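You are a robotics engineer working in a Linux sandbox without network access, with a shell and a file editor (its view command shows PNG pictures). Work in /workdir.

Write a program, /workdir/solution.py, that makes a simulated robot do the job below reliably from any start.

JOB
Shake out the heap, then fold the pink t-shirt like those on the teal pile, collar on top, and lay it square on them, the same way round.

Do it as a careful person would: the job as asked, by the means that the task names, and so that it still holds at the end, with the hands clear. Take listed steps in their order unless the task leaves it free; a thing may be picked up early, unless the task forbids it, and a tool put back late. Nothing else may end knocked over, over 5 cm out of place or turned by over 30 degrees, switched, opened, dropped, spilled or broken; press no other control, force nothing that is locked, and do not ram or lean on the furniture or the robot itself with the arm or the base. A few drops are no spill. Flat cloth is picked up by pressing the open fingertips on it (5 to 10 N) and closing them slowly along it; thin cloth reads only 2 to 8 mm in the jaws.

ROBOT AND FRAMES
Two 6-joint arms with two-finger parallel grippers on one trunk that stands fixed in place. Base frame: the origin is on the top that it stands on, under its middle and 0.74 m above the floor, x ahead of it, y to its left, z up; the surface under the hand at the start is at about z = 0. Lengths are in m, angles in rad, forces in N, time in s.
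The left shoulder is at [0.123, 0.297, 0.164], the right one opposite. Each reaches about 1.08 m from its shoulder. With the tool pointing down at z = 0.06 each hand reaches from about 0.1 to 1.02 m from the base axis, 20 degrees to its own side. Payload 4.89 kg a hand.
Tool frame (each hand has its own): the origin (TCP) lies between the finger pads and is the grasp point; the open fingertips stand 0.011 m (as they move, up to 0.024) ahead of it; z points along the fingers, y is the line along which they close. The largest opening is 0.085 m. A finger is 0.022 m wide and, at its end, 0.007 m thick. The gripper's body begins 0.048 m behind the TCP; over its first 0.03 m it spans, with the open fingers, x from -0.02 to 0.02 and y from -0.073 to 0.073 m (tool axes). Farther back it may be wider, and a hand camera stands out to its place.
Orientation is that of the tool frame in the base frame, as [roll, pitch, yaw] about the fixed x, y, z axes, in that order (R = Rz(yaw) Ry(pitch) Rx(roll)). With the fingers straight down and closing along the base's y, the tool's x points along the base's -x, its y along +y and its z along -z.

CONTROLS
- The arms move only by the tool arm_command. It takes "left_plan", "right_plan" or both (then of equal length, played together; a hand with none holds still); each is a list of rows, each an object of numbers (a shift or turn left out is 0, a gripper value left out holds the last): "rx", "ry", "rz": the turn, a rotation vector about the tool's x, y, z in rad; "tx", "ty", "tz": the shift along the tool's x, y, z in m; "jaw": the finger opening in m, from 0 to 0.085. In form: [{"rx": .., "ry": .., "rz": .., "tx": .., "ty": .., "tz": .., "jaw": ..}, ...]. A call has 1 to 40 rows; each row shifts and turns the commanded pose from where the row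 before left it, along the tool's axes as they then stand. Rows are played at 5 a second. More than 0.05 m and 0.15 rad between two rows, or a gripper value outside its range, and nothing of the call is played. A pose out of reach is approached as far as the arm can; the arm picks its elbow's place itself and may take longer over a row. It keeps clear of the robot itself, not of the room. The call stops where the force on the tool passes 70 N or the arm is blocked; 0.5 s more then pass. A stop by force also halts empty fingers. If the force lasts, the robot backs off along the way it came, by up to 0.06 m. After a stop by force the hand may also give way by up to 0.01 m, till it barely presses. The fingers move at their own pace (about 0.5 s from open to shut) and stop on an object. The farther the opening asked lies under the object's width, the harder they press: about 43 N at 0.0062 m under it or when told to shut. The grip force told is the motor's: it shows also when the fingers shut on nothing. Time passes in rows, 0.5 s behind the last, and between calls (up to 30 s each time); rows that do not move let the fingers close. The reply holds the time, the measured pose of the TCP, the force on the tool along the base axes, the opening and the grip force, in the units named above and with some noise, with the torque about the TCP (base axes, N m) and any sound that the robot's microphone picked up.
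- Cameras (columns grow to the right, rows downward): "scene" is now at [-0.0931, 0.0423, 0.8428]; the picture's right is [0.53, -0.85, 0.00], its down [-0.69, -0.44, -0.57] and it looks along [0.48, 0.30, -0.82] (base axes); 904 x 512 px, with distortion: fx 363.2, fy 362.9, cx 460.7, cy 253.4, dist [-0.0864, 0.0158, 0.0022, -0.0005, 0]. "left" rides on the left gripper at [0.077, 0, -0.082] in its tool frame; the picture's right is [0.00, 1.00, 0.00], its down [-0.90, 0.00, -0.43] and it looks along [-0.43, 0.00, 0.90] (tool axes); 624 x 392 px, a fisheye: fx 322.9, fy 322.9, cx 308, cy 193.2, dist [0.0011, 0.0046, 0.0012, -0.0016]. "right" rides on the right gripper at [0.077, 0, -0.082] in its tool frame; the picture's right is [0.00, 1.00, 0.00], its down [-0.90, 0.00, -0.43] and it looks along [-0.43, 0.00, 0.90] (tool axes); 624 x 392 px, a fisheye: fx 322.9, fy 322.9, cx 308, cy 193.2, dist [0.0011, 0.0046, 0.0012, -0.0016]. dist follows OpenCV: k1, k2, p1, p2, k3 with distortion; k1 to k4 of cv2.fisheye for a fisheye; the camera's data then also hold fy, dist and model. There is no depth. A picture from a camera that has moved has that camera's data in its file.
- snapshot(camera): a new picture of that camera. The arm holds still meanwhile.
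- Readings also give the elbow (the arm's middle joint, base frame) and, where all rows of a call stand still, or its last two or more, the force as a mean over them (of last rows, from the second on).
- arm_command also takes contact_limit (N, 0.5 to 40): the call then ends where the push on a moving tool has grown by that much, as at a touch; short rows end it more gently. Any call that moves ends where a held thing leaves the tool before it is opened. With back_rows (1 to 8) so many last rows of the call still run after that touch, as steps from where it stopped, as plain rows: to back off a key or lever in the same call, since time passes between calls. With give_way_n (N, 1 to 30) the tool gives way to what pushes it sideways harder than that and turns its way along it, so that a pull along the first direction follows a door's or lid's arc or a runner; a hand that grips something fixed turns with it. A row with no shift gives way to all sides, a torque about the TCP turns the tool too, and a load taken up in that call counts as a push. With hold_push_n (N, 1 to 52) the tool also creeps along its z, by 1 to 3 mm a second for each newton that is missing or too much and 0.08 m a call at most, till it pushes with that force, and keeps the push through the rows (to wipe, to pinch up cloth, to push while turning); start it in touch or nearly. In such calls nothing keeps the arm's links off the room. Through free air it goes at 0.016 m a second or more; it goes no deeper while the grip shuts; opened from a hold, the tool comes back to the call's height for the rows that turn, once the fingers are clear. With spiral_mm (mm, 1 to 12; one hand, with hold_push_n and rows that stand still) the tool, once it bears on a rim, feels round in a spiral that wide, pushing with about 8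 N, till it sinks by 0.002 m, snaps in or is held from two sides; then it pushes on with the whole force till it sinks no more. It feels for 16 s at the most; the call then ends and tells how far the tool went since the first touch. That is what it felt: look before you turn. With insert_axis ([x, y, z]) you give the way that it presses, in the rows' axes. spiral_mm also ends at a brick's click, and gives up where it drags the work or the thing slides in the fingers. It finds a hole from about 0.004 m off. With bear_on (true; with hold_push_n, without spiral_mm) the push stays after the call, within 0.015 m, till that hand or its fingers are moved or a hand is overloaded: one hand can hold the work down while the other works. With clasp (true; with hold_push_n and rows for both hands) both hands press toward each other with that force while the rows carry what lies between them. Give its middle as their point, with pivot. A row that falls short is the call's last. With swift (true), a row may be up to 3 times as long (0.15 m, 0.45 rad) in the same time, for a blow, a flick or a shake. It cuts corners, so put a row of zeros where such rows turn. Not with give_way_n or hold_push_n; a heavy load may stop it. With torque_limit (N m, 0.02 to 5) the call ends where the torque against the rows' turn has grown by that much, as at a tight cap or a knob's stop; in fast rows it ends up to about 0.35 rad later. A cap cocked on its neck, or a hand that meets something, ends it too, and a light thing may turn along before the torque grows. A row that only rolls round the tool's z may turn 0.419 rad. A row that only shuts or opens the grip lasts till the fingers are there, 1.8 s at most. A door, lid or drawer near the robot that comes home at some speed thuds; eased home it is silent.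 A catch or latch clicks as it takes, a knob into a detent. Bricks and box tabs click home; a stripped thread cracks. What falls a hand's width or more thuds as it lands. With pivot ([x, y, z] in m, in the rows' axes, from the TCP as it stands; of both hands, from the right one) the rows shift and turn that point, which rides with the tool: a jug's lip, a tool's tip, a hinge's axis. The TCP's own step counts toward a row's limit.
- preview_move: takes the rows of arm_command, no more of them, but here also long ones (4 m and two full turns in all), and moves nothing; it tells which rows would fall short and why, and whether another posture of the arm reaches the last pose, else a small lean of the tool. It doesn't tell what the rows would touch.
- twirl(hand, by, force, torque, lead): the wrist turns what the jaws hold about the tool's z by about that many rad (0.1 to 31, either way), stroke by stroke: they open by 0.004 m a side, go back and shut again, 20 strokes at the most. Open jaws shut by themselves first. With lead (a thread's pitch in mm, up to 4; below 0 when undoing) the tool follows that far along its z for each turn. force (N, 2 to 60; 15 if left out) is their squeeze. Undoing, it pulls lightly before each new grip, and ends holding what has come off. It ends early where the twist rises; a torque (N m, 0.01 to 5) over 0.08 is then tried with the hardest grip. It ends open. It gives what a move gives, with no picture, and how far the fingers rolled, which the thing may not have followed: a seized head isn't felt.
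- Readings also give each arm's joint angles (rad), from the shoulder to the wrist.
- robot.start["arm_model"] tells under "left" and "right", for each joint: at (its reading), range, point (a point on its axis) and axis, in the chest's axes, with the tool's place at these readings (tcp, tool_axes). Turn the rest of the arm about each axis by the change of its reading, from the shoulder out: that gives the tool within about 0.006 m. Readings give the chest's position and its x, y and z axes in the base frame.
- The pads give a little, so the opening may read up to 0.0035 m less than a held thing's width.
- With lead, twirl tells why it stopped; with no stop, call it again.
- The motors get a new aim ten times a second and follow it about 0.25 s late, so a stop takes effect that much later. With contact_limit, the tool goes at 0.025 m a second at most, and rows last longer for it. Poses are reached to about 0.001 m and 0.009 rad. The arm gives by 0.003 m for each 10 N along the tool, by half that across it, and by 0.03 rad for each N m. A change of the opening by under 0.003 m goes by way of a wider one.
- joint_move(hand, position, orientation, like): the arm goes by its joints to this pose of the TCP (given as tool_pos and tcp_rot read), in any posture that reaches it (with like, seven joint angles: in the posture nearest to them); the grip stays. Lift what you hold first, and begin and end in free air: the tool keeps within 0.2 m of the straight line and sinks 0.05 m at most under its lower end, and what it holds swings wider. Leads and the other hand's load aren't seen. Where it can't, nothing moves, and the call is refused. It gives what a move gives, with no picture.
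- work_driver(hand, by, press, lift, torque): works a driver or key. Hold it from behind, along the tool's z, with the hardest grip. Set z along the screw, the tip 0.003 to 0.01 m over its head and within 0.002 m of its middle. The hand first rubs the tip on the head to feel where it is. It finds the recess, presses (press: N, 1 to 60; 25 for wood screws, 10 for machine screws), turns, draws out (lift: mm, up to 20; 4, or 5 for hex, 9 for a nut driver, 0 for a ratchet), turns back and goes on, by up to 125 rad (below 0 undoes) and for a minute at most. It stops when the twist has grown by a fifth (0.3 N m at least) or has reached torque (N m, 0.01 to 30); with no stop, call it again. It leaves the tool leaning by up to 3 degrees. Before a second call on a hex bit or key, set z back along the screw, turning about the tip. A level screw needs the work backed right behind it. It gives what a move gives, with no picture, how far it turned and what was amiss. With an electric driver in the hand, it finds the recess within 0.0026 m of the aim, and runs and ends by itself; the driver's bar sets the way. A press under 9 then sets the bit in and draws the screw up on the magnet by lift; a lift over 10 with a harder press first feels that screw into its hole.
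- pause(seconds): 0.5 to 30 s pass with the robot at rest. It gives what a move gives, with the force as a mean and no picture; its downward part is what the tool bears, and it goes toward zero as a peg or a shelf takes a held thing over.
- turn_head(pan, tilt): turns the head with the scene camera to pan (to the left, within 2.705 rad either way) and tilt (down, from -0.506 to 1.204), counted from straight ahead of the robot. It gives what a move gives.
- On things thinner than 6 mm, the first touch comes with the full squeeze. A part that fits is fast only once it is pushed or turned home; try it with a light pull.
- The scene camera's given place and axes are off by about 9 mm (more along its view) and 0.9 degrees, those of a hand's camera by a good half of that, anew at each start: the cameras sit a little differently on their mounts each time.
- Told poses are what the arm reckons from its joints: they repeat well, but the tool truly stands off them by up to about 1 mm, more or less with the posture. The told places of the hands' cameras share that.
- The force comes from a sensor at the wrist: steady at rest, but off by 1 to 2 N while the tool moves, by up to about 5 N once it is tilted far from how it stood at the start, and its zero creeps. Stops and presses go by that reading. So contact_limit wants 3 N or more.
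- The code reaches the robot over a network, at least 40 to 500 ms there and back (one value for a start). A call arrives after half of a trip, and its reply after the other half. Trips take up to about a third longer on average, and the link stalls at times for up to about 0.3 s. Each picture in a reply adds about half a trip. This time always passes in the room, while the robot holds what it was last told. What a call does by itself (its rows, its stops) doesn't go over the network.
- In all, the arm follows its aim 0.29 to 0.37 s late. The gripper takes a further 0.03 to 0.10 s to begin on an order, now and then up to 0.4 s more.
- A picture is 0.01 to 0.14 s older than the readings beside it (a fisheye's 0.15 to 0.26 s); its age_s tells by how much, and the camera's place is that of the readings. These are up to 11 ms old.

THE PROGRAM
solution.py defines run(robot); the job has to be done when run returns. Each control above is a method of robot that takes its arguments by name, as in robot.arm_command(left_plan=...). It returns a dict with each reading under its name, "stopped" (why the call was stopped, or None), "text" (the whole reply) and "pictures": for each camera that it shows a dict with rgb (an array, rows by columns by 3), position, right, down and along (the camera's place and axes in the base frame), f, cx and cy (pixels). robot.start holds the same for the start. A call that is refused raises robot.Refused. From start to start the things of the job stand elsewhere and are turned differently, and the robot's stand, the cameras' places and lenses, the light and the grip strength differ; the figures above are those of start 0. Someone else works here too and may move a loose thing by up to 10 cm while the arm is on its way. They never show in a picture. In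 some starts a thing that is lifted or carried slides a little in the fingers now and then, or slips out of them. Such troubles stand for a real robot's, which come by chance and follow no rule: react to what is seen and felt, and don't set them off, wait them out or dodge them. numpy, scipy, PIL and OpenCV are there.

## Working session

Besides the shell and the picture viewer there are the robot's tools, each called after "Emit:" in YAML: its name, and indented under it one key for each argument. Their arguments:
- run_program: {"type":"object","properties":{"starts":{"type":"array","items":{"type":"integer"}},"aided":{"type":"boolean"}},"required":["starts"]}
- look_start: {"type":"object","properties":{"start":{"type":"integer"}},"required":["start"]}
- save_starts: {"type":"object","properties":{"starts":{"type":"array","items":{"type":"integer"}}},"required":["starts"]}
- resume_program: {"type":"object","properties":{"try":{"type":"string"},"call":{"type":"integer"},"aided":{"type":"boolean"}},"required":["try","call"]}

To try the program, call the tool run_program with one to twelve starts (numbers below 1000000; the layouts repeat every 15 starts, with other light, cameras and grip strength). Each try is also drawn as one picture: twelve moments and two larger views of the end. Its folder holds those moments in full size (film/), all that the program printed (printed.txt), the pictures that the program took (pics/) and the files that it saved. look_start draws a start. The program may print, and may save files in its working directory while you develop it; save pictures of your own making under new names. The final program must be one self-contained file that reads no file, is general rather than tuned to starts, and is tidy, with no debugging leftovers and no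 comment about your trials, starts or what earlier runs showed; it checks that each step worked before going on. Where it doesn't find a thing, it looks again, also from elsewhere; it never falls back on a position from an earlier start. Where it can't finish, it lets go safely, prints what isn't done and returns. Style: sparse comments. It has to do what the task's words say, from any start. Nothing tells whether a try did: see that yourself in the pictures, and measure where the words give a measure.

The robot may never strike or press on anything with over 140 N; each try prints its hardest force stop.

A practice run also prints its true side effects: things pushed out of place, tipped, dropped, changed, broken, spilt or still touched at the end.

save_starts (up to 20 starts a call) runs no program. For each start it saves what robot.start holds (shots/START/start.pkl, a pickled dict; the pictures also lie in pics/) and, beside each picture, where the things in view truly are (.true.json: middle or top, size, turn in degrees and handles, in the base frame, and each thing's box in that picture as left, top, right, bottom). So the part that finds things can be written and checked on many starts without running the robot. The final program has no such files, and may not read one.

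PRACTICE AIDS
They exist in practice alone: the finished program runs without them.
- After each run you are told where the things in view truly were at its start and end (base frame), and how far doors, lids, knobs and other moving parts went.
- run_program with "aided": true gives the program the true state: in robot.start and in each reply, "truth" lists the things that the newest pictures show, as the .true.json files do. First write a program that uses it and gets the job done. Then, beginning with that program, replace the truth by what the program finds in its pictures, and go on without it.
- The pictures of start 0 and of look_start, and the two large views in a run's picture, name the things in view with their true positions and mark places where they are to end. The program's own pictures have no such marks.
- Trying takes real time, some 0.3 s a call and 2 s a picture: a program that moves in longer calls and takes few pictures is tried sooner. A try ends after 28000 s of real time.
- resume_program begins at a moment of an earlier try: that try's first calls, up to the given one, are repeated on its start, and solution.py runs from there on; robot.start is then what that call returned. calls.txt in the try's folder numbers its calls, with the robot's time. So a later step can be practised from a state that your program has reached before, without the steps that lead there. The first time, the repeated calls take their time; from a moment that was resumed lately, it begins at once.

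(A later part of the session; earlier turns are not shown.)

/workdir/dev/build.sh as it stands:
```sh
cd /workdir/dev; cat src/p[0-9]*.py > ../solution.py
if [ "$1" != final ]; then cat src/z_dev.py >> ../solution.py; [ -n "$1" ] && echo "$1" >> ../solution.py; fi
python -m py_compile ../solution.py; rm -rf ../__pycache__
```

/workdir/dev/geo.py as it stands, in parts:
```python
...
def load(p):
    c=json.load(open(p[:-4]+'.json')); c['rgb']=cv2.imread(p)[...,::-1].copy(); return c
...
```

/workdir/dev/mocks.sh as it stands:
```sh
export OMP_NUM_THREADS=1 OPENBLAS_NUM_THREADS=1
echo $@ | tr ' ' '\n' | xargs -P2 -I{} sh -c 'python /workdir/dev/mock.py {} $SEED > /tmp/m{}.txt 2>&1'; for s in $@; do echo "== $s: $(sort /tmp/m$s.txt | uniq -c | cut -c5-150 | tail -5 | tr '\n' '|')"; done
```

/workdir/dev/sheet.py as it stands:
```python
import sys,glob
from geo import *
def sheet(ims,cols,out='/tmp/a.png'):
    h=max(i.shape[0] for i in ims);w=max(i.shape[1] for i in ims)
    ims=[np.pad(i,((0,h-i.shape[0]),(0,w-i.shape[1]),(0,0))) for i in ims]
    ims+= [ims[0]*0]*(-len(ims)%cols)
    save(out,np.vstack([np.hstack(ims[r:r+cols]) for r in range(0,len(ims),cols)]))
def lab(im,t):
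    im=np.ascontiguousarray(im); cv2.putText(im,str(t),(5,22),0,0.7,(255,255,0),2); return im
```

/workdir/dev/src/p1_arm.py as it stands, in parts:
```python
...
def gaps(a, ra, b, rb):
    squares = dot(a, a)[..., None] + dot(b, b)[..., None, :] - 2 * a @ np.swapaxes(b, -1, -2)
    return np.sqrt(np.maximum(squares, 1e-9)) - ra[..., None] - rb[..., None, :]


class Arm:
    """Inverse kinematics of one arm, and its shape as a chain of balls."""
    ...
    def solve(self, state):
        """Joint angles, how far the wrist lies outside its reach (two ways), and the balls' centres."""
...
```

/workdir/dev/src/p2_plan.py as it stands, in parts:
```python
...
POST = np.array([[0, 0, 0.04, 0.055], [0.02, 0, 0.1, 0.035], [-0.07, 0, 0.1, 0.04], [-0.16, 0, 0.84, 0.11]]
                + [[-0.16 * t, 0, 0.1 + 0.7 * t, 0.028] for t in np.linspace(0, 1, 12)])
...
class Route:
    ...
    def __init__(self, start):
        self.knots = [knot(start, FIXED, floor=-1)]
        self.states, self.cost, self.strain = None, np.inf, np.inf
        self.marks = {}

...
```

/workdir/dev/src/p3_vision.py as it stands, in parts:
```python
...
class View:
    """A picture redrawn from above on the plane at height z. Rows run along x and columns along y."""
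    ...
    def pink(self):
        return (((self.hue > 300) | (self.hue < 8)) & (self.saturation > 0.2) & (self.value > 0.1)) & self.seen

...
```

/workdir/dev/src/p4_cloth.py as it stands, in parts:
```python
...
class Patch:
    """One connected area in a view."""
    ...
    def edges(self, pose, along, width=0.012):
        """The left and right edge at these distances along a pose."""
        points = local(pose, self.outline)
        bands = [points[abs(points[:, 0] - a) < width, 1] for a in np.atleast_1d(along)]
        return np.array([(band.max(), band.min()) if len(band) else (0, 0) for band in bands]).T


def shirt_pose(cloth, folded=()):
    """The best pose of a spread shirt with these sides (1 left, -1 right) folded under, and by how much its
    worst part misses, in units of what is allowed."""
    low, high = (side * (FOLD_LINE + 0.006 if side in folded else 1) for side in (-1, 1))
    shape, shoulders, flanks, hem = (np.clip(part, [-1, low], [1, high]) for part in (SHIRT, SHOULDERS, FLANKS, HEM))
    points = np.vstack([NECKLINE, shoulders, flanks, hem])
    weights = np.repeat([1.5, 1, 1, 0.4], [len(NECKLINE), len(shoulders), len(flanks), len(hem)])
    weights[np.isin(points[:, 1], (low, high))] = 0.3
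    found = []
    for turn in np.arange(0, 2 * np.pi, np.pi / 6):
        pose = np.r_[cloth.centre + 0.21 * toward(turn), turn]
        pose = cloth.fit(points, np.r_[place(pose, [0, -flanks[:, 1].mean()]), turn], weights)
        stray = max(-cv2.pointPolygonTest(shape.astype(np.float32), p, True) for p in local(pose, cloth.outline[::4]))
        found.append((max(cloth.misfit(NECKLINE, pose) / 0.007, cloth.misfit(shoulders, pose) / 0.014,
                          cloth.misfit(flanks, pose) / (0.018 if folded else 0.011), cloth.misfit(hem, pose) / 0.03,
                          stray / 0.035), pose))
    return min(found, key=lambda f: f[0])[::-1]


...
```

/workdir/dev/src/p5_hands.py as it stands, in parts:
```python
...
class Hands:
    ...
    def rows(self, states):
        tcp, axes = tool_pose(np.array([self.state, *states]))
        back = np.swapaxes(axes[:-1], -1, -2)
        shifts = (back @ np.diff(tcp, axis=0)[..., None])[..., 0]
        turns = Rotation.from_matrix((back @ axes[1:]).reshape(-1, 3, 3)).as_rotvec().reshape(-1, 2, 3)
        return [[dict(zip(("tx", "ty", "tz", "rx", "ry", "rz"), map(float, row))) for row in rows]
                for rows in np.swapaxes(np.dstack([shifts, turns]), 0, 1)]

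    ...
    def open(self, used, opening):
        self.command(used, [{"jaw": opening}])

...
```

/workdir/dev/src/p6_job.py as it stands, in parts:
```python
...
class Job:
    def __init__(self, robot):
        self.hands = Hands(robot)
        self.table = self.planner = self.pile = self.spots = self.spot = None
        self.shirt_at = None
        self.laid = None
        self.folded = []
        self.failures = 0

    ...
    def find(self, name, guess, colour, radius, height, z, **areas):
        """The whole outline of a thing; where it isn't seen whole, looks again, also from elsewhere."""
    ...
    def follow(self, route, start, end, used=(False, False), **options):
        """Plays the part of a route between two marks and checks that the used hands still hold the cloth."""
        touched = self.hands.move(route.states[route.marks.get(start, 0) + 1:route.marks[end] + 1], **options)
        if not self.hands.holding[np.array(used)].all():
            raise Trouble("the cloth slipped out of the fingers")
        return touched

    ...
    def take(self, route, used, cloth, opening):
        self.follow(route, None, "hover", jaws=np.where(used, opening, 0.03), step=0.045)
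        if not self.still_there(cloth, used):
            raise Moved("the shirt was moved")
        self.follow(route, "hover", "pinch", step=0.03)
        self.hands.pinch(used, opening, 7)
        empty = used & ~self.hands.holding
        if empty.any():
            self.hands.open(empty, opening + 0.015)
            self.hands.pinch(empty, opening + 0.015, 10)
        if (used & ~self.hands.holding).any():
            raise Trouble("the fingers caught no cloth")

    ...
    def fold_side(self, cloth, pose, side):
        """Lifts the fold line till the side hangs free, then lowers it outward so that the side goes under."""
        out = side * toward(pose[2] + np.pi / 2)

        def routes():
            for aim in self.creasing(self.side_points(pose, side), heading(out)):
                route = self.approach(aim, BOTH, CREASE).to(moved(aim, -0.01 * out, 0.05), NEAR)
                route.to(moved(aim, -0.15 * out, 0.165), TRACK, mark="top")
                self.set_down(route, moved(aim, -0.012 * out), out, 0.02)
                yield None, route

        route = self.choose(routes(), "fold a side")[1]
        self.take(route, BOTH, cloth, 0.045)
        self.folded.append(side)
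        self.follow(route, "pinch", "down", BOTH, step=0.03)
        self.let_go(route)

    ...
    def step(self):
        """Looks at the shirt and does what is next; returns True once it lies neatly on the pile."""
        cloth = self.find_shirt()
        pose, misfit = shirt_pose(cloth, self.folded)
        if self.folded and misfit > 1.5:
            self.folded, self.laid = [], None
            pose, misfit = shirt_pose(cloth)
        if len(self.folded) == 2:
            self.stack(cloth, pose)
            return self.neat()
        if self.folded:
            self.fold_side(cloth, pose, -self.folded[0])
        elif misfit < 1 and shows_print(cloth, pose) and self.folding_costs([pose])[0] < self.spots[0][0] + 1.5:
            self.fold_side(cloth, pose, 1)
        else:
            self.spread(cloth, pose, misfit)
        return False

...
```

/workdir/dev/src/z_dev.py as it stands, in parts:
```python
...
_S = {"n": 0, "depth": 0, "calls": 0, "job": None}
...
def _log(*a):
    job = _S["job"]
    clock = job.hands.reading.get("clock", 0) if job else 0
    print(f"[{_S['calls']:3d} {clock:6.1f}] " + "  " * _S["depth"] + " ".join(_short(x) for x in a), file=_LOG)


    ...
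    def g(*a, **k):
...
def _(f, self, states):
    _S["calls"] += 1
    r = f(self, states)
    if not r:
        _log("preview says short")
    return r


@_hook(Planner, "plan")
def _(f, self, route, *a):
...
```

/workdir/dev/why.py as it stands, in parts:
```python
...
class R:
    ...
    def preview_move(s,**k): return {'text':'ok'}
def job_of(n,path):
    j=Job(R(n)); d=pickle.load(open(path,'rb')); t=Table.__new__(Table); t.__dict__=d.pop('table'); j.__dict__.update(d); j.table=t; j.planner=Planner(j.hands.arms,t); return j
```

View /tmp/a.png

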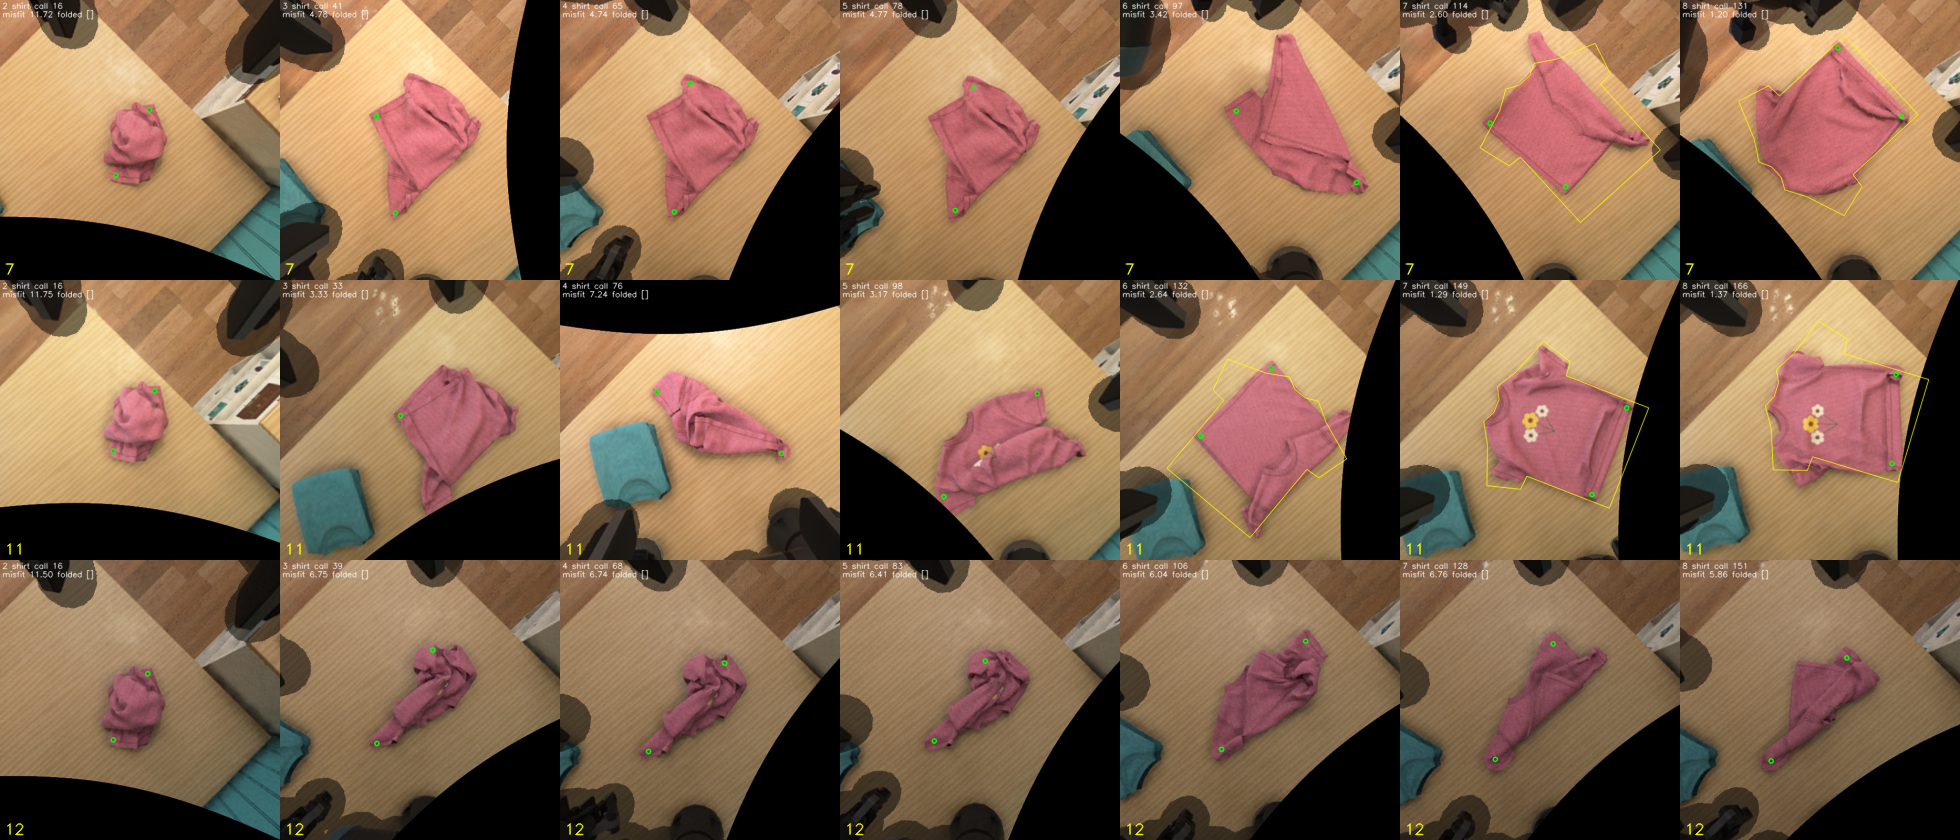

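```bash
cd /workdir/dev; sed -n 14,75p ../runs/014_start7/log.txt | cut -c1-250 | sed 's/Patch([^)]*)//'; sed -n 40,62p ../runs/014_start7/calls.txt | cut -c1-200
```

```text
[ 16   17.2]   < shirt_pose ([0.624, -0.524, 6.106], 11.7201) cpu 0.1
[ 16   17.2]   > spread  [0.624, -0.524, 6.106] 11.7201
[ 16   17.2]     < hem_poses () cpu 0.0
[ 16   17.2]     > lift_two  [[0.407, -0.447], [0.592, -0.543]] 0.4200 0.3800 _
[ 18   17.2]       preview says short
[ 19   17.2]       preview says short
[ 20   17.2]       preview says short
[ 21   17.2]       chose lift the shirt with both hands ((1, [0.464, -0.41, 3.944, -1.0]), Route(33 cost 0.366 strain 0.0002)) failed 4 cpu 2.8
[ 21   17.2]       > take Route(33 cost 0.366 strain 0.0002) [1.0, 1.0]  0.0350
[ 23   17.2]         < still_there True cpu 0.0
[ 24   27.2]         cmd 24 {} stop None gap [85.2, 85.2] F [0.0, -0.0, 0.0] [-0.0, 1.0, 2.0] at [[0.41, -0.45, 0.01, -2.01, 0.22, 0.0], [0.59, -0.54, 0.01, 1.1, 0.1, 0.0]]
[ 25   29.9]         cmd 8 {hold_push_n: 7} stop None gap [0.0, 3.6] F [0.0, 1.0, 6.0] [0.0, 0.0, 7.0] at [[0.41, -0.45, 0.01, -2.01, 0.22, 0.01], [0.59, -0.54, 0.02, 1.1, 0.1, -0.01]]
[ 26   31.6]         cmd 1 {} stop None gap [49.7, 3.6] F [-0.0, -0.0, -0.0] [0.0, 0.0, 7.0] at [[0.41, -0.45, 0.01, -2.01, 0.22, 0.01], [0.59, -0.54, 0.02, 1.1, 0.1, -0.01]]
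[ 27   33.9]         cmd 8 {hold_push_n: 10} stop None gap [1.6, 3.6] F [2.0, -1.0, 11.0] [1.0, -0.0, 6.0] at [[0.41, -0.45, 0.01, -2.01, 0.23, 0.01], [0.59, -0.54, 0.02, 1.1, 0.1, -0.01]]
[ 28   40.2]       cmd 24 {} stop None gap [1.6, 3.2] F [0.0, 0.0, 0.0] [-0.0, 1.0, 0.0] at [[0.66, -0.07, 0.41, -2.32, 0.02, 0.14], [0.8, -0.21, 0.42, 0.82, 0.16, -0.11]]
[ 28   40.2]       > stretch 0.5000
[ 29   43.6]         cmd 16 {contact_limit: 3.0000} stop stopped in row 8 (right hand): the force on the tool changed by as much as was asked; the commanded pose now lies on the row's line, as far along as the tool got gap [1.6, 2.9] F [1.0, -2.0, 0.
[ 30   45.3]         cmd 1 {} stop None gap [1.6, 2.9] F [1.0, -0.0, -0.0] [-1.0, 1.0, 0.0] at [[0.62, -0.03, 0.41, -2.32, 0.02, 0.14], [0.84, -0.24, 0.42, 0.82, 0.22, -0.16]]
[ 30   45.3]       < stretch 0.3077 cpu 0.0
[ 30   45.3]       > shake [1.0, 1.0] [-0.695, -0.719]
[ 31   48.0]         cmd 10 {swift: True} stop None gap [1.6, 2.9] F [1.0, -1.0, 0.0] [-1.0, 2.0, -0.0] at [[0.62, -0.03, 0.41, -2.32, 0.02, 0.14], [0.84, -0.24, 0.42, 0.82, 0.22, -0.16]]
[ 31   48.0]       > put_down [1.0, 1.0] ((0.0002, [0.412, -0.414, 3.944, -1.0]), (0.0026, [0.357, -0.471, 3.944, -1.0]), (0.0028, [0.607, -0.212, 0.803, 1.0]), (0.0075, [0.622, -0.245, 0.41, 1.0]), ...48) 0.3077 0.3800
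[ 32   48.0]         chose lay the shirt down ([0.412, -0.414, 3.944, -1.0], Route(11 cost 0.113 strain 0.0000)) failed 0 cpu 0.0
[ 33   52.7]         cmd 15 {} stop None gap [1.6, 2.9] F [1.0, -1.0, 1.0] [0.0, 2.0, 3.0] at [[0.3, -0.31, 0.02, -2.32, -0.0, 0.01], [0.52, -0.52, 0.02, 0.82, 0.01, -0.01]]
[ 34   53.8]         cmd 1 {} stop None gap [29.6, 29.6] F [0.0, 0.0, 1.0] [0.0, -0.0, 2.0] at [[0.3, -0.31, 0.02, -2.32, -0.0, 0.01], [0.52, -0.52, 0.02, 0.82, 0.0, 0.0]]
[ 35   55.2]         cmd 4 {} stop None gap [29.6, 29.6] F [-0.0, 0.0, 0.0] [-0.0, -0.0, 1.0] at [[0.29, -0.32, 0.14, -2.32, -0.0, -0.0], [0.51, -0.53, 0.14, 0.82, -0.0, -0.01]]
[ 35   55.2] < step False cpu 5.6
[ 35   55.2] > step
[ 36   55.2]   chose look from above (1, Route(7 cost 0.038 strain 0.0000)) failed 0 cpu 0.0
[ 37   58.8]   cmd 12 {} stop None gap [29.6, 84.8] F [0.0, -0.0, 0.0] [-0.0, 0.0, -0.0] at [[0.29, -0.32, 0.22, -2.32, -0.0, -0.0], [0.55, -0.23, 0.48, 1.31, -0.25, 0.0]]
[ 39   58.8]   chose look from above (1, Route(3 cost 0.009 strain 0.0000)) failed 0 cpu 0.0
[ 40   61.0]   cmd 4 {} stop None gap [29.6, 84.8] F [0.0, -0.0, -0.0] [1.0, 1.0, -0.0] at [[0.29, -0.32, 0.23, -2.32, -0.0, -0.0], [0.52, -0.35, 0.48, 1.55, -0.25, -0.0]]
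[ 41   61.0]   picture 3 
[ 41   61.0]   < shirt_pose ([0.61, -0.543, 5.292], 4.7818) cpu 0.1
[ 41   61.0]   > spread  [0.61, -0.543, 5.292] 4.7818
[ 41   61.0]     < hem_poses ((0.0216, [0.565, -0.706, -1.356], [[0.587, -0.261], [0.29, -0.325]]), (0.0267, [0.307, -0.228, -3.782], [[0.563, -0.576], [0.704, -0.373]])) cpu 0.0
[ 41   61.0]     > lift_two  [[0.306, -0.332], [0.687, -0.381]] 0.4200 0.3800 _
[ 42   61.0]       preview says short
[ 43   61.0]       preview says short
[ 44   61.0]       preview says short
[ 45   61.0]       preview says short
[ 46   61.0]       preview says short
[ 47   61.0]       preview says short
[ 48   61.0]       preview says short
[ 49   61.0]       preview says short
[ 50   61.0]       preview says short
[ 51   61.0]       preview says short
[ 52   61.0]       preview says short
[ 53   61.0]       preview says short
[ 53   61.0]       no way lift the shirt with both hands failed 6 cpu 6.3
[ 53   61.0]     ! lift_two NoWay('the arms have no way to lift the shirt with both hands')
[ 53   61.0]     > lift_two  [[0.306, -0.332], [0.582, -0.278]] 0.4200 0.3800 _
[ 55   61.0]       preview says short
[ 56   61.0]       preview says short
[ 57   61.0]       chose lift the shirt with both hands ((-1, [0.623, -0.505, -0.768, 1.0]), Route(31 cost 0.422 strain 0.0036)) failed 6 cpu 2.5
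[ 57   61.0]       > take Route(31 cost 0.422 strain 0.0036) [1.0, 1.0]  0.0350
[ 59   61.0]         < still_there True cpu 0.0
[ 60   74.2]         cmd 27 {} stop None gap [29.6, 84.8] F [0.0, 0.0, 0.0] [-0.0, 1.0, 0.0] at [[0.38, -0.31, 0.19, -2.05, 0.0, -0.0], [0.45, -0.34, 0.36, 0.66, -0.29, 0.02]]
[ 60   74.2]       ! take Trouble('a move ended early: out of reach')
[ 60   74.2]     ! lift_two Trouble('a move ended early: out of reach')
[ 60   74.2]   ! spread Trouble('a move ended early: out of reach')
[ 60   74.2] ! step Trouble('a move ended early: out of reach')
40 61.0 s arm_command
41 61.1 s snapshot
42 64.7 s preview_move
43 65.0 s preview_move
44 65.3 s preview_move
45 65.8 s preview_move
46 66.6 s preview_move
47 67.1 s preview_move
48 67.3 s preview_move
49 67.7 s preview_move
50 68.2 s preview_move
51 68.6 s preview_move
52 69.0 s preview_move
53 69.2 s preview_move
54 70.5 s preview_move
55 70.7 s preview_move
56 71.3 s preview_move
57 71.9 s preview_move
58 72.0 s snapshot
59 72.1 s snapshot
60 74.2 s arm_command
61 75.5 s arm_command
62 76.3 s arm_command
```

```bash
cd /workdir/dev; python - <<'EOF'
p='src/p2_plan.py'; s=open(p).read()
s=s.replace('self.marks = {}','self.marks = {"start": 0}')
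open(p,'w').write(s)
p='src/p6_job.py'; s=open(p).read()
s=s.replace('route.marks.get(start, 0)','route.marks[start]').replace('self.follow(route, None,','self.follow(route, "start",')
open(p,'w').write(s)
p='src/z_dev.py'; s=open(p).read()
s=s.replace('''    if not r:
        _log("preview says short")''','''    if not r:
        left, right = self.rows(states[np.unique(np.linspace(1, len(states) - 1, 40).round().astype(int))])
        _S["calls"] += 1
        _log("preview says short", self.robot.preview_move(left_plan=left, right_plan=right)["text"][:500].replace("\\n", " "))
        _pk.dump(states, open(f"short{_S['calls']:03d}.pkl", "wb"))''')
open(p,'w').write(s)
EOF
cat > t.py <<'EOF'
from why import *
from geo import load,save
from sheet import sheet,lab
import json
ims=[]
for f in sorted(glob.glob('/workdir/runs/014_start0/look*.pkl'))[-3:-2]+sorted(glob.glob('/workdir/runs/014_start5/look*.pkl'))[-2:-1]:
    cam,balls,a,k=pickle.load(open(f,'rb'))
    v=View(cam,balls,a[0],0.28,0.0008); 
    ims.append(np.ascontiguousarray(np.clip(v.rgb,0,255).astype(np.uint8)[::-1,::-1]))
    v=View(cam,balls,a[0],0.4); c=Patch.find(v,v.pink()); print(shirt_pose(c,[1,-1])); p=shirt_pose(c,[1,-1])[0]; print(c.edges(p,np.arange(-0.04,-0.42,-0.04)))
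sheet(ims,2)
EOF
python t.py; grep -E "fold_side|cmd" ../runs/014_start0/log.txt | sed -n '/fold_side/,$p' | cut -c1-220 | head -24
```

```text
(array([0.136, 0.074, 3.474]), np.float32(1.1808172))
[[ 0.074  0.073  0.07   0.07   0.069  0.068  0.068  0.072  0.08   0.079]
 [-0.074 -0.074 -0.076 -0.078 -0.079 -0.08  -0.078 -0.077 -0.074 -0.07 ]]
(array([ 0.572, -0.097, -0.007]), np.float32(0.39728364))
[[ 0.091  0.092  0.092  0.092  0.09   0.09   0.088  0.086  0.086  0.083]
 [-0.089 -0.089 -0.085 -0.084 -0.084 -0.084 -0.085 -0.083 -0.084 -0.09 ]]
[ 50   91.7]   > fold_side Patch(area 0.1347 at [0.345, 0.159] cut 0.000) [0.556, 0.231, 6.64] 1
[ 56   98.8]       cmd 18 {} stop None gap [85.3, 30.4] F [0.0, 0.0, 0.0] [0.0, 0.0, 0.0] at [[0.48, 0.29, 0.01, 0.35, -0.0, -0.0], [0.18, 0.17, 0.01, 0.36, -0.01, -0.0]]
[ 57  101.4]       cmd 8 {hold_push_n: 7} stop None gap [2.0, 5.5] F [-2.0, 1.0, 7.0] [1.0, 0.0, 7.0] at [[0.48, 0.29, 0.01, 0.35, -0.0, -0.0], [0.18, 0.17, 0.01, 0.35, 0.0, 0.01]]
[ 58  106.2]     cmd 20 {} stop None gap [2.0, 3.2] F [-1.0, 0.0, 0.0] [0.0, -0.0, 0.0] at [[0.48, 0.28, 0.02, 0.36, -0.0, -0.01], [0.19, 0.16, 0.02, 0.36, 0.0, -0.01]]
[ 59  107.4]     cmd 1 {} stop None gap [22.0, 22.0] F [-0.0, 0.0, 0.0] [0.0, -0.0, 0.0] at [[0.48, 0.28, 0.02, 0.36, -0.0, -0.0], [0.19, 0.16, 0.02, 0.36, -0.0, -0.01]]
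[ 60  110.0]     cmd 9 {} stop None gap [22.0, 22.0] F [-0.0, 0.0, 0.0] [-0.0, 0.0, -0.0] at [[0.47, 0.32, 0.14, 0.36, 0.02, 0.07], [0.18, 0.19, 0.14, 0.32, -0.02, 0.01]]
[ 62  113.6]   cmd 10 {} stop None gap [84.7, 22.0] F [-0.0, 0.0, 0.0] [0.0, -0.0, 0.0] at [[0.39, 0.17, 0.48, 0.31, -0.24, 0.01], [0.13, 0.19, 0.23, 0.21, -0.01, 0.01]]
[ 63  113.6]   > fold_side Patch(area 0.0944 at [0.355, 0.117] cut 0.000) [0.548, 0.229, 0.353] -1
[ 70  120.1]       cmd 19 {} stop None gap [84.7, 22.0] F [-0.0, 0.0, -0.0] [-0.0, 0.0, 1.0] at [[0.53, 0.13, 0.01, 0.36, -0.01, -0.01], [0.22, 0.03, 0.01, 0.35, -0.01, 0.0]]
[ 71  123.4]       cmd 8 {hold_push_n: 7} stop None gap [0.0, 5.2] F [-1.0, 0.0, 6.0] [0.0, 0.0, 8.0] at [[0.53, 0.13, 0.01, 0.35, -0.01, -0.01], [0.23, 0.03, 0.01, 0.35, 0.0, 0.01]]
[ 72  125.2]       cmd 1 {} stop None gap [59.7, 5.2] F [-0.0, 0.0, 0.0] [0.0, 1.0, 8.0] at [[0.53, 0.13, 0.01, 0.35, -0.01, -0.01], [0.23, 0.03, 0.01, 0.35, -0.0, 0.01]]
[ 73  128.3]       cmd 8 {hold_push_n: 10} stop None gap [4.9, 5.2] F [-2.0, 1.0, 12.0] [0.0, 0.0, 8.0] at [[0.53, 0.13, 0.01, 0.36, 0.0, -0.01], [0.23, 0.03, 0.01, 0.35, 0.0, 0.01]]
[ 74  133.1]     cmd 20 {} stop None gap [4.9, 3.2] F [-1.0, 0.0, 1.0] [-0.0, 0.0, 0.0] at [[0.52, 0.14, 0.02, 0.36, -0.01, 0.0], [0.22, 0.04, 0.02, 0.36, -0.01, 0.0]]
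[ 75  134.3]     cmd 1 {} stop None gap [21.5, 22.0] F [-1.0, 0.0, 0.0] [-0.0, 0.0, 0.0] at [[0.52, 0.14, 0.02, 0.36, -0.01, 0.0], [0.22, 0.04, 0.02, 0.36, -0.01, -0.0]]
[ 76  136.9]     cmd 9 {} stop None gap [21.5, 22.0] F [-0.0, 0.0, -0.0] [-0.0, 0.0, -0.0] at [[0.54, 0.11, 0.14, 0.35, -0.0, 0.0], [0.24, 0.01, 0.14, 0.35, 0.0, -0.0]]
[ 78  140.2]   cmd 10 {} stop None gap [85.3, 22.0] F [-0.0, 0.0, 0.0] [0.0, 0.0, 0.0] at [[0.4, 0.13, 0.48, 0.25, -0.25, -0.0], [0.19, -0.02, 0.23, 0.43, 0.01, 0.01]]
[ 80  162.8]   cmd 1 {} stop None gap [30.4, 29.9] F [-0.0, 0.0, 0.0] [-0.0, 0.0, 0.0] at [[0.4, 0.13, 0.48, 0.25, -0.25, -0.0], [0.19, -0.02, 0.23, 0.43, 0.01, 0.01]]
[ 81  163.9]   cmd 1 {} stop None gap [30.4, 29.9] F [-0.0, 0.0, 0.0] [-0.0, 0.0, -0.0] at [[0.4, 0.13, 0.48, 0.25, -0.25, -0.0], [0.19, -0.02, 0.23, 0.43, 0.01, 0.01]]
[ 83  166.1]   cmd 1 {} stop None gap [85.3, 29.9] F [-0.0, 0.0, 0.0] [0.0, 0.0, -1.0] at [[0.39, 0.16, 0.48, 0.26, -0.25, 0.0], [0.19, -0.02, 0.23, 0.43, 0.01, 0.01]]
[ 85  182.3]   cmd 1 {} stop None gap [29.9, 29.9] F [-0.0, 1.0, 0.0] [0.0, 0.0, -0.0] at [[0.39, 0.16, 0.48, 0.26, -0.25, 0.0], [0.19, -0.02, 0.23, 0.43, 0.01, 0.01]]
[ 86  183.5]   cmd 1 {} stop None gap [29.9, 29.9] F [-0.0, 0.0, 0.0] [0.0, 0.0, -0.0] at [[0.39, 0.16, 0.48, 0.26, -0.25, 0.0], [0.19, -0.02, 0.23, 0.43, 0.01, 0.01]]
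[ 88  185.7]   cmd 1 {} stop None gap [85.3, 29.9] F [-1.0, 0.0, -0.0] [-0.0, 0.0, -1.0] at [[0.39, 0.16, 0.48, 0.28, -0.25, -0.0], [0.19, -0.02, 0.24, 0.43, 0.01, 0.01]]
[ 90  203.1]   cmd 1 {} stop None gap [30.4, 29.9] F [-0.0, 1.0, 0.0] [0.0, 0.0, -1.0] at [[0.39, 0.16, 0.48, 0.28, -0.25, -0.0], [0.19, -0.02, 0.24, 0.43, 0.01, 0.01]]
[ 91  204.2]   cmd 1 {} stop None gap [30.4, 29.9] F [-1.0, 1.0, 0.0] [-0.0, 0.0, -0.0] at [[0.39, 0.16, 0.48, 0.28, -0.25, -0.0], [0.19, -0.02, 0.24, 0.43, 0.01, 0.01]]
```

View /tmp/a.png

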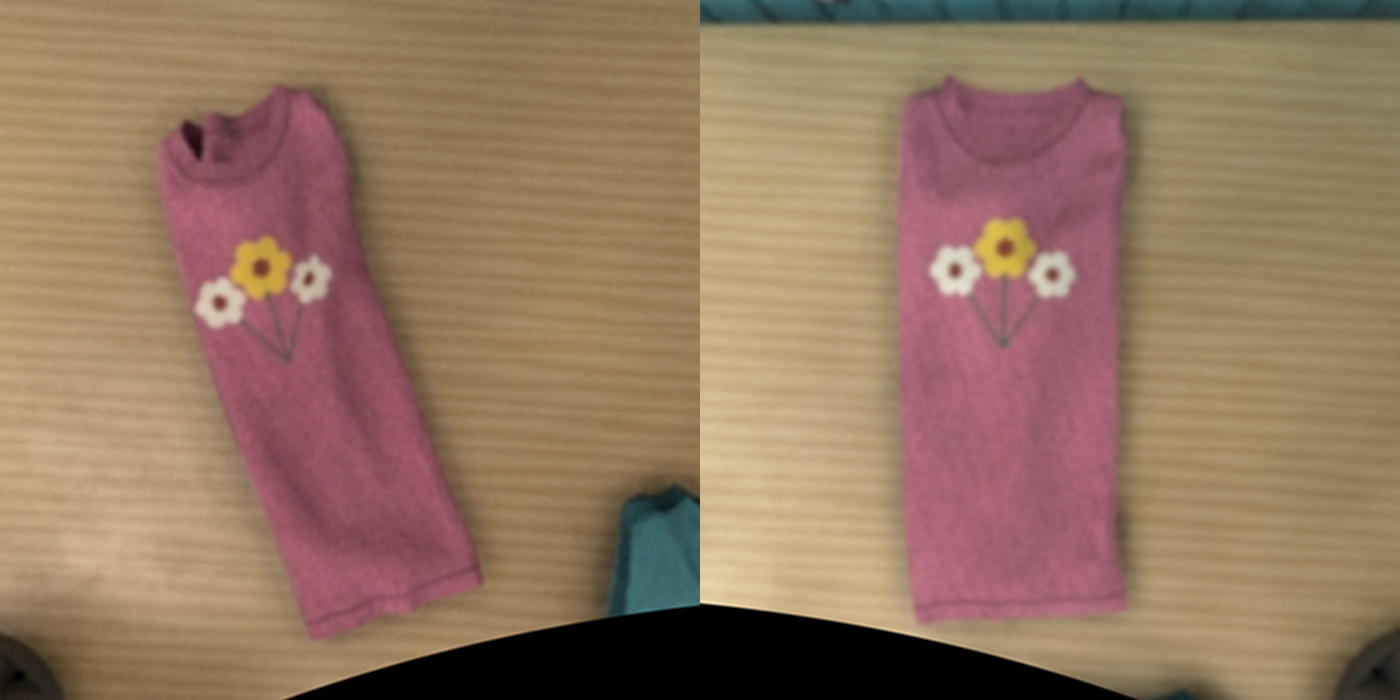

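```bash
cd /workdir/dev; sed -n '/> stack/,$p' ../runs/014_start5/log.txt | cut -c1-200 | head -12; sed -n '/> stack/,$p' ../runs/014_start0/log.txt | cut -c1-200 | head -4; grep pile_pose ../runs/014_start*/log.txt; grep -c "preview says" ../runs/014_start*/log.txt
```

```text
[ 98  157.6]   > stack Patch(area 0.0735 at [0.353, -0.093] cut 0.000) [0.571, -0.096, -0.004]
[ 99  157.6]     preview says short
[100  157.6]     preview says short
[100  157.6]     no way carry the shirt to the pile failed 10 cpu 10.4
[100  157.6]   ! stack NoWay('the arms have no way to carry the shirt to the pile')
[100  157.6] ! step NoWay('the arms have no way to carry the shirt to the pile')
[100  157.6] > recover
[101  169.6]   cmd 1 {} stop None gap [29.6, 29.9] F [0.0, 0.0, -0.0] [1.0, -1.0, -0.0] at [[0.15, -0.18, 0.23, 0.1, -0.06, -0.07], [0.4, -0.14, 0.48, -0.25, -0.25, -0.01]]
[102  170.6]   cmd 1 {} stop None gap [29.6, 29.9] F [-0.0, -0.0, 0.0] [1.0, -0.0, -0.0] at [[0.15, -0.18, 0.23, 0.1, -0.06, -0.07], [0.4, -0.14, 0.48, -0.25, -0.25, -0.01]]
[102  170.6] > step
[103  170.6]   chose look from above (1, Route(2 cost 0.002 strain 0.0002)) failed 0 cpu 0.0
[104  172.6]   cmd 1 {} stop None gap [29.6, 85.3] F [1.0, -1.0, -1.0] [0.0, -0.0, 0.0] at [[0.14, -0.16, 0.24, 0.12, -0.06, -0.1], [0.4, -0.11, 0.48, -0.22, -0.24, 0.01]]
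[ 79  140.2]   > stack Patch(area 0.0577 at [0.338, 0.145] cut 0.000) [0.136, 0.075, 3.47]
[ 79  140.2]     no way carry the shirt to the pile failed 8 cpu 20.7
[ 79  140.2]   ! stack NoWay('the arms have no way to carry the shirt to the pile')
[ 79  140.2] ! step NoWay('the arms have no way to carry the shirt to the pile')
../runs/014_start0/log.txt:[ 13   14.3]   < pile_pose ([0.236, -0.196, -0.168], 0.0009) cpu 0.1
../runs/014_start1/log.txt:[ 16   16.2]   < pile_pose ([0.213, -0.245, -0.346], 0.0015) cpu 0.1
../runs/014_start11/log.txt:[ 13   13.2]   < pile_pose ([0.156, 0.016, 3.412], 0.0009) cpu 0.1
../runs/014_start12/log.txt:[ 13   13.9]   < pile_pose ([0.228, -0.062, 4.161], 0.0025) cpu 0.1
../runs/014_start5/log.txt:[ 16   16.1]   < pile_pose ([0.081, -0.181, 0.038], 0.0012) cpu 0.1
../runs/014_start7/log.txt:[ 13   12.9]   < pile_pose ([0.26, -0.077, 3.847], 0.0016) cpu 0.1
../runs/014_start0/log.txt:3
../runs/014_start1/log.txt:5
../runs/014_start11/log.txt:51
../runs/014_start12/log.txt:36
../runs/014_start5/log.txt:6
../runs/014_start7/log.txt:22
```

```bash
cd /workdir/dev; sh build.sh '
def _stop(*a, **k): raise Trouble("stop")
Job.take = _stop
class _C:
    def edges(s,p,a): return [0.089],[-0.089]
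def _work(self):
    self.survey(); self.find_spots()
    for f in (self.step, lambda: self.fold_side(None, self.spots[0][1], 1), lambda: self.stack(_C(), self.spots[0][1])):
        try: f()
        except Trouble: pass
Job.work = _work
'
```

```text
(no output)
```

Emit:
run_program:
  starts: [5,7,11]

```text
start 5: the program ran to its end; ended at 30 s after 31 calls; force stops 0; side effects: none; picture: runs/015_start5/film.png
truly, at the start (base frame, m): pink t-shirt middle [0.279, 0.415, 0.032], its own corners (two of the hem, then the upper outer ends) [[0.193, 0.41, 0.002], [0.271, 0.42, 0.001], [0.316, 0.311, 0.001], [0.23, 0.495, 0.001]], the middle of its top edge [0.365, 0.378, 0.002], 21% lying open; stick pin leaflet middle [0.474, 0.815, 0.353], turned -90.0 degrees
truly, at the end (base frame, m): pink t-shirt middle [0.279, 0.415, 0.032], its own corners (two of the hem, then the upper outer ends) [[0.193, 0.41, 0.002], [0.271, 0.42, 0.001], [0.316, 0.311, 0.001], [0.23, 0.495, 0.001]], the middle of its top edge [0.365, 0.378, 0.002], 21% lying open; folded teal t-shirt middle [-0.028, -0.183, 0.031], turned -88.0 degrees; folded teal t-shirt middle [-0.018, -0.179, 0.01], turned -91.0 degrees
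The shirt lies folded on the pile.

start 7: the program ran to its end; ended at 22 s after 21 calls; force stops 0; side effects: none; picture: runs/015_start7/film.png
truly, at the start (base frame, m): pink t-shirt middle [0.505, -0.511, 0.032], its own corners (two of the hem, then the upper outer ends) [[0.572, -0.456, 0.002], [0.514, -0.51, 0.002], [0.415, -0.447, 0.001], [0.59, -0.548, 0.001]], the middle of its top edge [0.413, -0.529, 0.002], 21% lying open; folded teal t-shirt middle [0.337, -0.007, 0.031], turned 131.0 degrees; folded teal t-shirt middle [0.329, -0.013, 0.01], turned 128.0 degrees
truly, at the end (base frame, m): pink t-shirt middle [0.505, -0.511, 0.032], its own corners (two of the hem, then the upper outer ends) [[0.572, -0.456, 0.002], [0.514, -0.51, 0.002], [0.415, -0.447, 0.001], [0.59, -0.548, 0.001]], the middle of its top edge [0.413, -0.529, 0.002], 21% lying open; folded teal t-shirt middle [0.337, -0.007, 0.031], turned 131.0 degrees; folded teal t-shirt middle [0.329, -0.013, 0.01], turned 128.0 degrees
The shirt lies folded on the pile.

start 11: the program ran to its end; ended at 23 s after 22 calls; force stops 0; side effects: none; picture: runs/015_start11/film.png
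truly, at the start (base frame, m): pink t-shirt middle [0.587, -0.486, 0.032], its own corners (two of the hem, then the upper outer ends) [[0.661, -0.441, 0.002], [0.596, -0.486, 0.002], [0.506, -0.41, 0.001], [0.667, -0.534, 0.001]], the middle of its top edge [0.493, -0.492, 0.002], 21% lying open; folded teal t-shirt middle [0.263, 0.037, 0.031], turned 105.0 degrees; folded teal t-shirt middle [0.259, 0.029, 0.01], turned 102.0 degrees; stick pin leaflet middle [0.666, -0.982, 0.353], turned 135.0 degrees
truly, at the end (base frame, m): pink t-shirt middle [0.587, -0.486, 0.032], its own corners (two of the hem, then the upper outer ends) [[0.661, -0.441, 0.002], [0.596, -0.486, 0.002], [0.506, -0.41, 0.001], [0.667, -0.534, 0.001]], the middle of its top edge [0.493, -0.492, 0.002], 21% lying open; folded teal t-shirt middle [0.263, 0.037, 0.031], turned 105.0 degrees; folded teal t-shirt middle [0.259, 0.029, 0.01], turned 102.0 degrees
The shirt lies folded on the pile.
```

```bash
cd /workdir/runs; grep -hE "preview|chose|no way" 015_start*/log.txt | cut -c1-420
```

```text
[ 11   10.6]   chose look from above (0, Route(2 cost 0.012 strain 0.0000)) failed 0 cpu 0.0
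[ 14   13.4]   chose look from above (1, Route(5 cost 0.026 strain 0.0001)) failed 0 cpu 0.0
[ 18   19.4]       chose lift the shirt with both hands ((1, [0.408, -0.36, 3.927, -1.0]), Route(32 cost 0.383 strain 0.0003)) failed 0 cpu 0.3
[ 20   19.4]   chose fold a side (None, Route(20 cost 0.178 strain 0.0010)) failed 1 cpu 0.6
[ 22   19.4]   chose carry the shirt to the pile (None, Route(28 cost 0.362 strain 0.0015)) failed 6 cpu 3.8
[ 11    9.5]   chose look from above (1, Route(7 cost 0.032 strain 0.0000)) failed 0 cpu 0.0
[ 14   14.2]   chose look from above (1, Route(3 cost 0.003 strain 0.0000)) failed 0 cpu 0.0
[ 17   16.6]   chose look from above (0, Route(4 cost 0.014 strain 0.0000)) failed 0 cpu 0.0
[ 21   21.1]       preview says short left hand would fall short: row 10 (row 10: the arm would meet the robot's body; short by 0.007 m and 0.07 rad; another posture of the arm reaches the last pose)
[ 23   21.1]       preview says short left hand would fall short: row 8, 9 (row 8: the arm would meet the robot's body; short by 0.011 m and 0.017 rad; another posture of the arm reaches the last pose)
[ 25   21.1]       chose lift the shirt with both hands ((-1, [0.519, -0.012, 0.035, 1.0]), Route(36 cost 0.373 strain 0.0002)) failed 0 cpu 1.3
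[ 27   21.1]   chose fold a side (None, Route(21 cost 0.155 strain 0.0000)) failed 0 cpu 0.2
[ 29   21.1]   preview says short left hand would fall short: row 24, 25, 26, 27, 28 (row 24: the arm would meet the robot's body; short by 0.05 m and 0.419 rad; no clear posture reaches the last pose from here) right hand would fall short: row 22, 23, 24, 25, 26, 27, 28 (row 22: the arm would meet the robot's body; short by 0.008 m and 0.0 rad; another posture of the arm reaches the last pose)
[ 31   21.1]   preview says short left hand would fall short: row 24, 25, 26, 27, 28 (row 24: the arm would meet the robot's body; short by 0.05 m and 0.419 rad; no clear posture reaches the last pose from here) right hand would fall short: row 22, 23, 24, 25, 26, 27, 28 (row 22: the arm would meet the robot's body; short by 0.008 m and 0.0 rad; another posture of the arm reaches the last pose)
[ 31   21.1]   no way carry the shirt to the pile failed 10 cpu 10.8
[ 31   21.1] ! stack NoWay('the arms have no way to carry the shirt to the pile')
[ 11   10.1]   chose look from above (0, Route(3 cost 0.011 strain 0.0000)) failed 0 cpu 0.0
[ 14   13.1]   chose look from above (1, Route(4 cost 0.018 strain 0.0000)) failed 0 cpu 0.0
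[ 18   17.6]       chose lift the shirt with both hands ((1, [0.41, -0.467, 3.944, -1.0]), Route(31 cost 0.377 strain 0.0003)) failed 4 cpu 2.0
[ 20   17.6]   chose fold a side (None, Route(19 cost 0.220 strain 0.0054)) failed 0 cpu 0.3
[ 21   17.6]   chose carry the shirt to the pile (None, Route(27 cost 0.537 strain 0.0075)) failed 7 cpu 2.2
```

```bash
cd /workdir/dev; cat > t.py <<'EOF'
from why import *
j=job_of(5,glob.glob('/workdir/runs/015_start5/job*.pkl')[0])
for f,rows in (('short021',[9,10,11]),('short023',[7,8,9,10]),('short029',[20,21,22,23,24,25])):
    S=pickle.load(open(f'/workdir/runs/015_start5/{f}.pkl','rb')); print(f,len(S))
    for r in rows:
        for i in (0,1):
            arm=j.hands.arms[i]; q,b,balls=arm.solve(S[r,i]); g=gaps(balls,Arm.RADII,POST[:,:3],POST[:,3]); k=np.unravel_index(g.argmin(),g.shape)
            own=gaps(balls[19:],Arm.RADII[19:],balls[:9],Arm.RADII[:9]); ko=np.unravel_index(own.argmin(),own.shape)
            ob=j.hands.arms[1-i].solve(S[r,1-i])[2]; o=gaps(balls,Arm.RADII,ob,Arm.RADII); kk=np.unravel_index(o.argmin(),o.shape)
            print('  ',r,'LR'[i],S[r,i],'q',q,f'post {g.min():.3f} {k[0]},{k[1]} own {own.min():.3f} {ko[0]+19},{ko[1]} other {o.min():.3f} {kk[0]},{kk[1]}')
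EOF
python t.py
```

```text
short021 33
   9 L [ 0.221  0.497  0.086  0.371 -0.27  -0.053] q [-1.05  -0.632  2.58   1.703  1.697 -0.657] post 0.094 10,10 own 0.031 30,3 other 0.020 4,30
   9 R [ 0.313  0.313  0.086  0.528 -0.262  0.09 ] q [0.997 0.859 0.928 1.593 1.373 0.461] post 0.097 9,9 own 0.320 20,8 other 0.020 30,4
   10 L [ 0.221  0.497  0.042 -0.041 -0.143 -0.   ] q [-1.05  -0.752  2.76   1.942  1.697 -1.088] post 0.053 10,10 own 0.027 20,5 other 0.017 4,26
   10 R [ 0.313  0.313  0.042  0.858 -0.264  0.   ] q [1.048 0.966 0.824 1.53  1.521 0.183] post 0.077 9,8 own 0.327 20,8 other 0.017 26,4
   11 L [ 0.221  0.497  0.012  0.269 -0.273 -0.   ] q [-0.968 -0.432  2.744  2.101  1.745 -0.68 ] post 0.167 10,11 own 0.030 30,3 other 0.020 4,30
   11 R [ 0.313  0.313  0.012  0.835 -0.099  0.   ] q [1.057 0.88  1.09  1.873 1.549 0.222] post 0.076 9,9 own 0.310 20,8 other 0.020 30,4
short023 34
   7 L [ 0.229  0.481  0.208  0.355 -0.123 -0.01 ] q [-1.047 -0.871  2.339  1.366  1.642 -0.688] post 0.014 10,9 own 0.057 29,4 other 0.044 6,25
   7 R [ 0.246  0.207  0.186  2.839  0.041 -0.031] q [ 1.056  0.376  1.489  1.887  1.524 -1.781] post 0.139 9,11 own 0.280 20,8 other 0.044 25,6
   8 L [ 0.212  0.493  0.17   0.416 -0.121 -0.013] q [-1.193 -0.933  2.447  1.418  1.646 -0.772] post 0.015 10,9 own 0.030 27,4 other 0.023 4,27
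   8 R [ 0.28   0.26   0.158  3.199  0.079 -0.035] q [ 1.038  0.553  1.289  1.827  1.485 -2.161] post 0.107 9,10 own 0.296 20,8 other 0.023 27,4
   9 L [ 0.221  0.497  0.13   0.451 -0.19   0.036] q [-1.036 -0.787  2.519  1.592  1.705 -0.579] post 0.043 10,10 own 0.039 30,3 other 0.020 4,27
   9 R [ 0.313  0.313  0.13   3.561  0.116 -0.039] q [ 1.031  0.762  0.999  1.688  1.473 -2.531] post 0.089 9,9 own 0.316 20,8 other 0.020 27,4
   10 L [ 0.221  0.497  0.086  0.387 -0.279  0.033] q [-0.961 -0.625  2.586  1.743  1.749 -0.56 ] post 0.091 9,10 own 0.032 30,3 other 0.022 4,27
   10 R [ 0.313  0.313  0.086  3.586  0.131 -0.027] q [ 1.032  0.804  1.034  1.744  1.476 -2.556] post 0.086 9,9 own 0.314 20,8 other 0.022 27,4
short029 29
   20 L [ 0.134 -0.108  0.29  -1.595 -0.022 -0.05 ] q [ 1.159  0.078  1.574  1.612  1.534 -0.436] post 0.123 20,10 own 0.273 20,8 other 0.033 22,22
   20 R [ 0.14  -0.25   0.29   1.554 -0.037 -0.004] q [ 0.41  -0.886  2.145  1.247  1.607 -1.143] post 0.181 4,0 own 0.105 28,4 other 0.033 22,22
   21 L [ 0.074 -0.11   0.235 -1.556 -0.038 -0.077] q [ 1.257  0.097  1.692  1.73   1.508 -0.299] post 0.070 20,10 own 0.263 20,8 other 0.025 22,22
   21 R [ 0.08  -0.252  0.235  1.608 -0.057 -0.007] q [ 0.661 -0.981  2.296  1.287  1.621 -0.946] post 0.199 4,2 own 0.053 28,4 other 0.025 22,22
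   22 L [ 0.031 -0.112  0.193 -1.554 -0.069 -0.123] q [ 1.318  0.143  1.747  1.794  1.467 -0.237] post 0.040 20,9 own 0.258 20,8 other 0.021 22,22
   22 R [ 0.036 -0.254  0.193  1.661 -0.059 -0.015] q [ 0.914 -1.011  2.408  1.364  1.622 -0.747] post 0.185 25,7 own 0.030 28,4 other 0.021 22,22
   23 L [-0.012 -0.113  0.15  -1.581 -0.124 -0.199] q [ 1.369  0.219  1.765  1.821  1.402 -0.214] post 0.015 20,9 own 0.257 20,8 other 0.022 22,22
   23 R [-0.007 -0.255  0.15   1.811 -0.059 -0.041] q [ 1.243 -0.968  2.514  1.518  1.637 -0.568] post 0.173 22,9 own 0.029 26,4 other 0.022 22,22
   24 L [-0.056 -0.115  0.108 -1.716 -0.305  0.319] q [ 1.692  0.418  1.623  1.744  1.897 -0.023] post 0.014 20,9 own 0.269 20,8 other 0.020 23,23
   24 R [-0.05  -0.257  0.108  2.359 -0.06  -0.047] q [ 1.547 -0.865  2.614  1.742  1.646 -0.814] post 0.171 27,5 own 0.029 30,3 other 0.020 23,23
   25 L [-0.116 -0.117  0.068 -1.547 -0.271  0.07 ] q [1.666 0.459 1.64  1.822 1.609 0.114] post 0.015 20,8 own 0.267 20,8 other 0.020 22,21
   25 R [-0.11  -0.259  0.068  1.612  0.169 -0.07 ] q [ 1.93  -0.703  2.74   2.177  1.69   0.316] post 0.203 27,2 own 0.030 30,4 other 0.020 21,22
```

```bash
cd /workdir/dev; python - <<'EOF'
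p='src/p5_hands.py'; s=open(p).read()
s=s.replace('''        left, right = self.rows(states[np.unique(np.linspace(1, len(states) - 1, 40).round().astype(int))])
        try:''','''        left, right = self.rows(states[np.unique(np.linspace(1, len(states) - 1, 40).round().astype(int))])
        left[0]["jaw"] = right[0]["jaw"] = 0.03
        try:''')
open(p,'w').write(s)
p='src/z_dev.py'; s=open(p).read()
s=s.replace('''        _S["calls"] += 1
        _log("preview says''','''        _S["calls"] += 1
        left[0]["jaw"] = right[0]["jaw"] = 0.03
        _log("preview says''')
open(p,'w').write(s)
p='src/p4_cloth.py'; s=open(p).read()
s=s.replace('def shirt_pose(cloth, folded=()):','def shirt_pose(cloth, folded=(), turns=np.arange(12) * np.pi / 6):')
s=s.replace('''    for turn in np.arange(0, 2 * np.pi, np.pi / 6):
        pose = np.r_[cloth.centre + 0.21''','''    for turn in turns:
        pose = np.r_[cloth.centre + 0.21''')
open(p,'w').write(s)
p='src/p6_job.py'; s=open(p).read()
s=s.replace('''        pose, misfit = shirt_pose(cloth, self.folded)
        if self.folded and misfit > 1.5:
''','''        if self.folded:
            pose, misfit = shirt_pose(cloth, self.folded, self.heading + np.array([-0.5, 0, 0.5]))
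        if not self.folded or misfit > 1.5:
''')
s=s.replace('''        self.folded.append(side)
''','''        self.folded, self.heading = self.folded + [side], pose[2]
''')
s=s.replace('''        self.laid = None
        self.folded = []''','''        self.laid = None
        self.folded, self.heading = [], None''')
open(p,'w').write(s)
EOF
sh mocks.sh 0 7; sh build.sh "STEPS = 8"
```

```text
== 0:   1 0 cpu 16 clock 123|  1 The shirt lies folded on the pile.|
== 7:   1 7 cpu 16 clock 126|  1 The shirt lies folded on the pile.|
```

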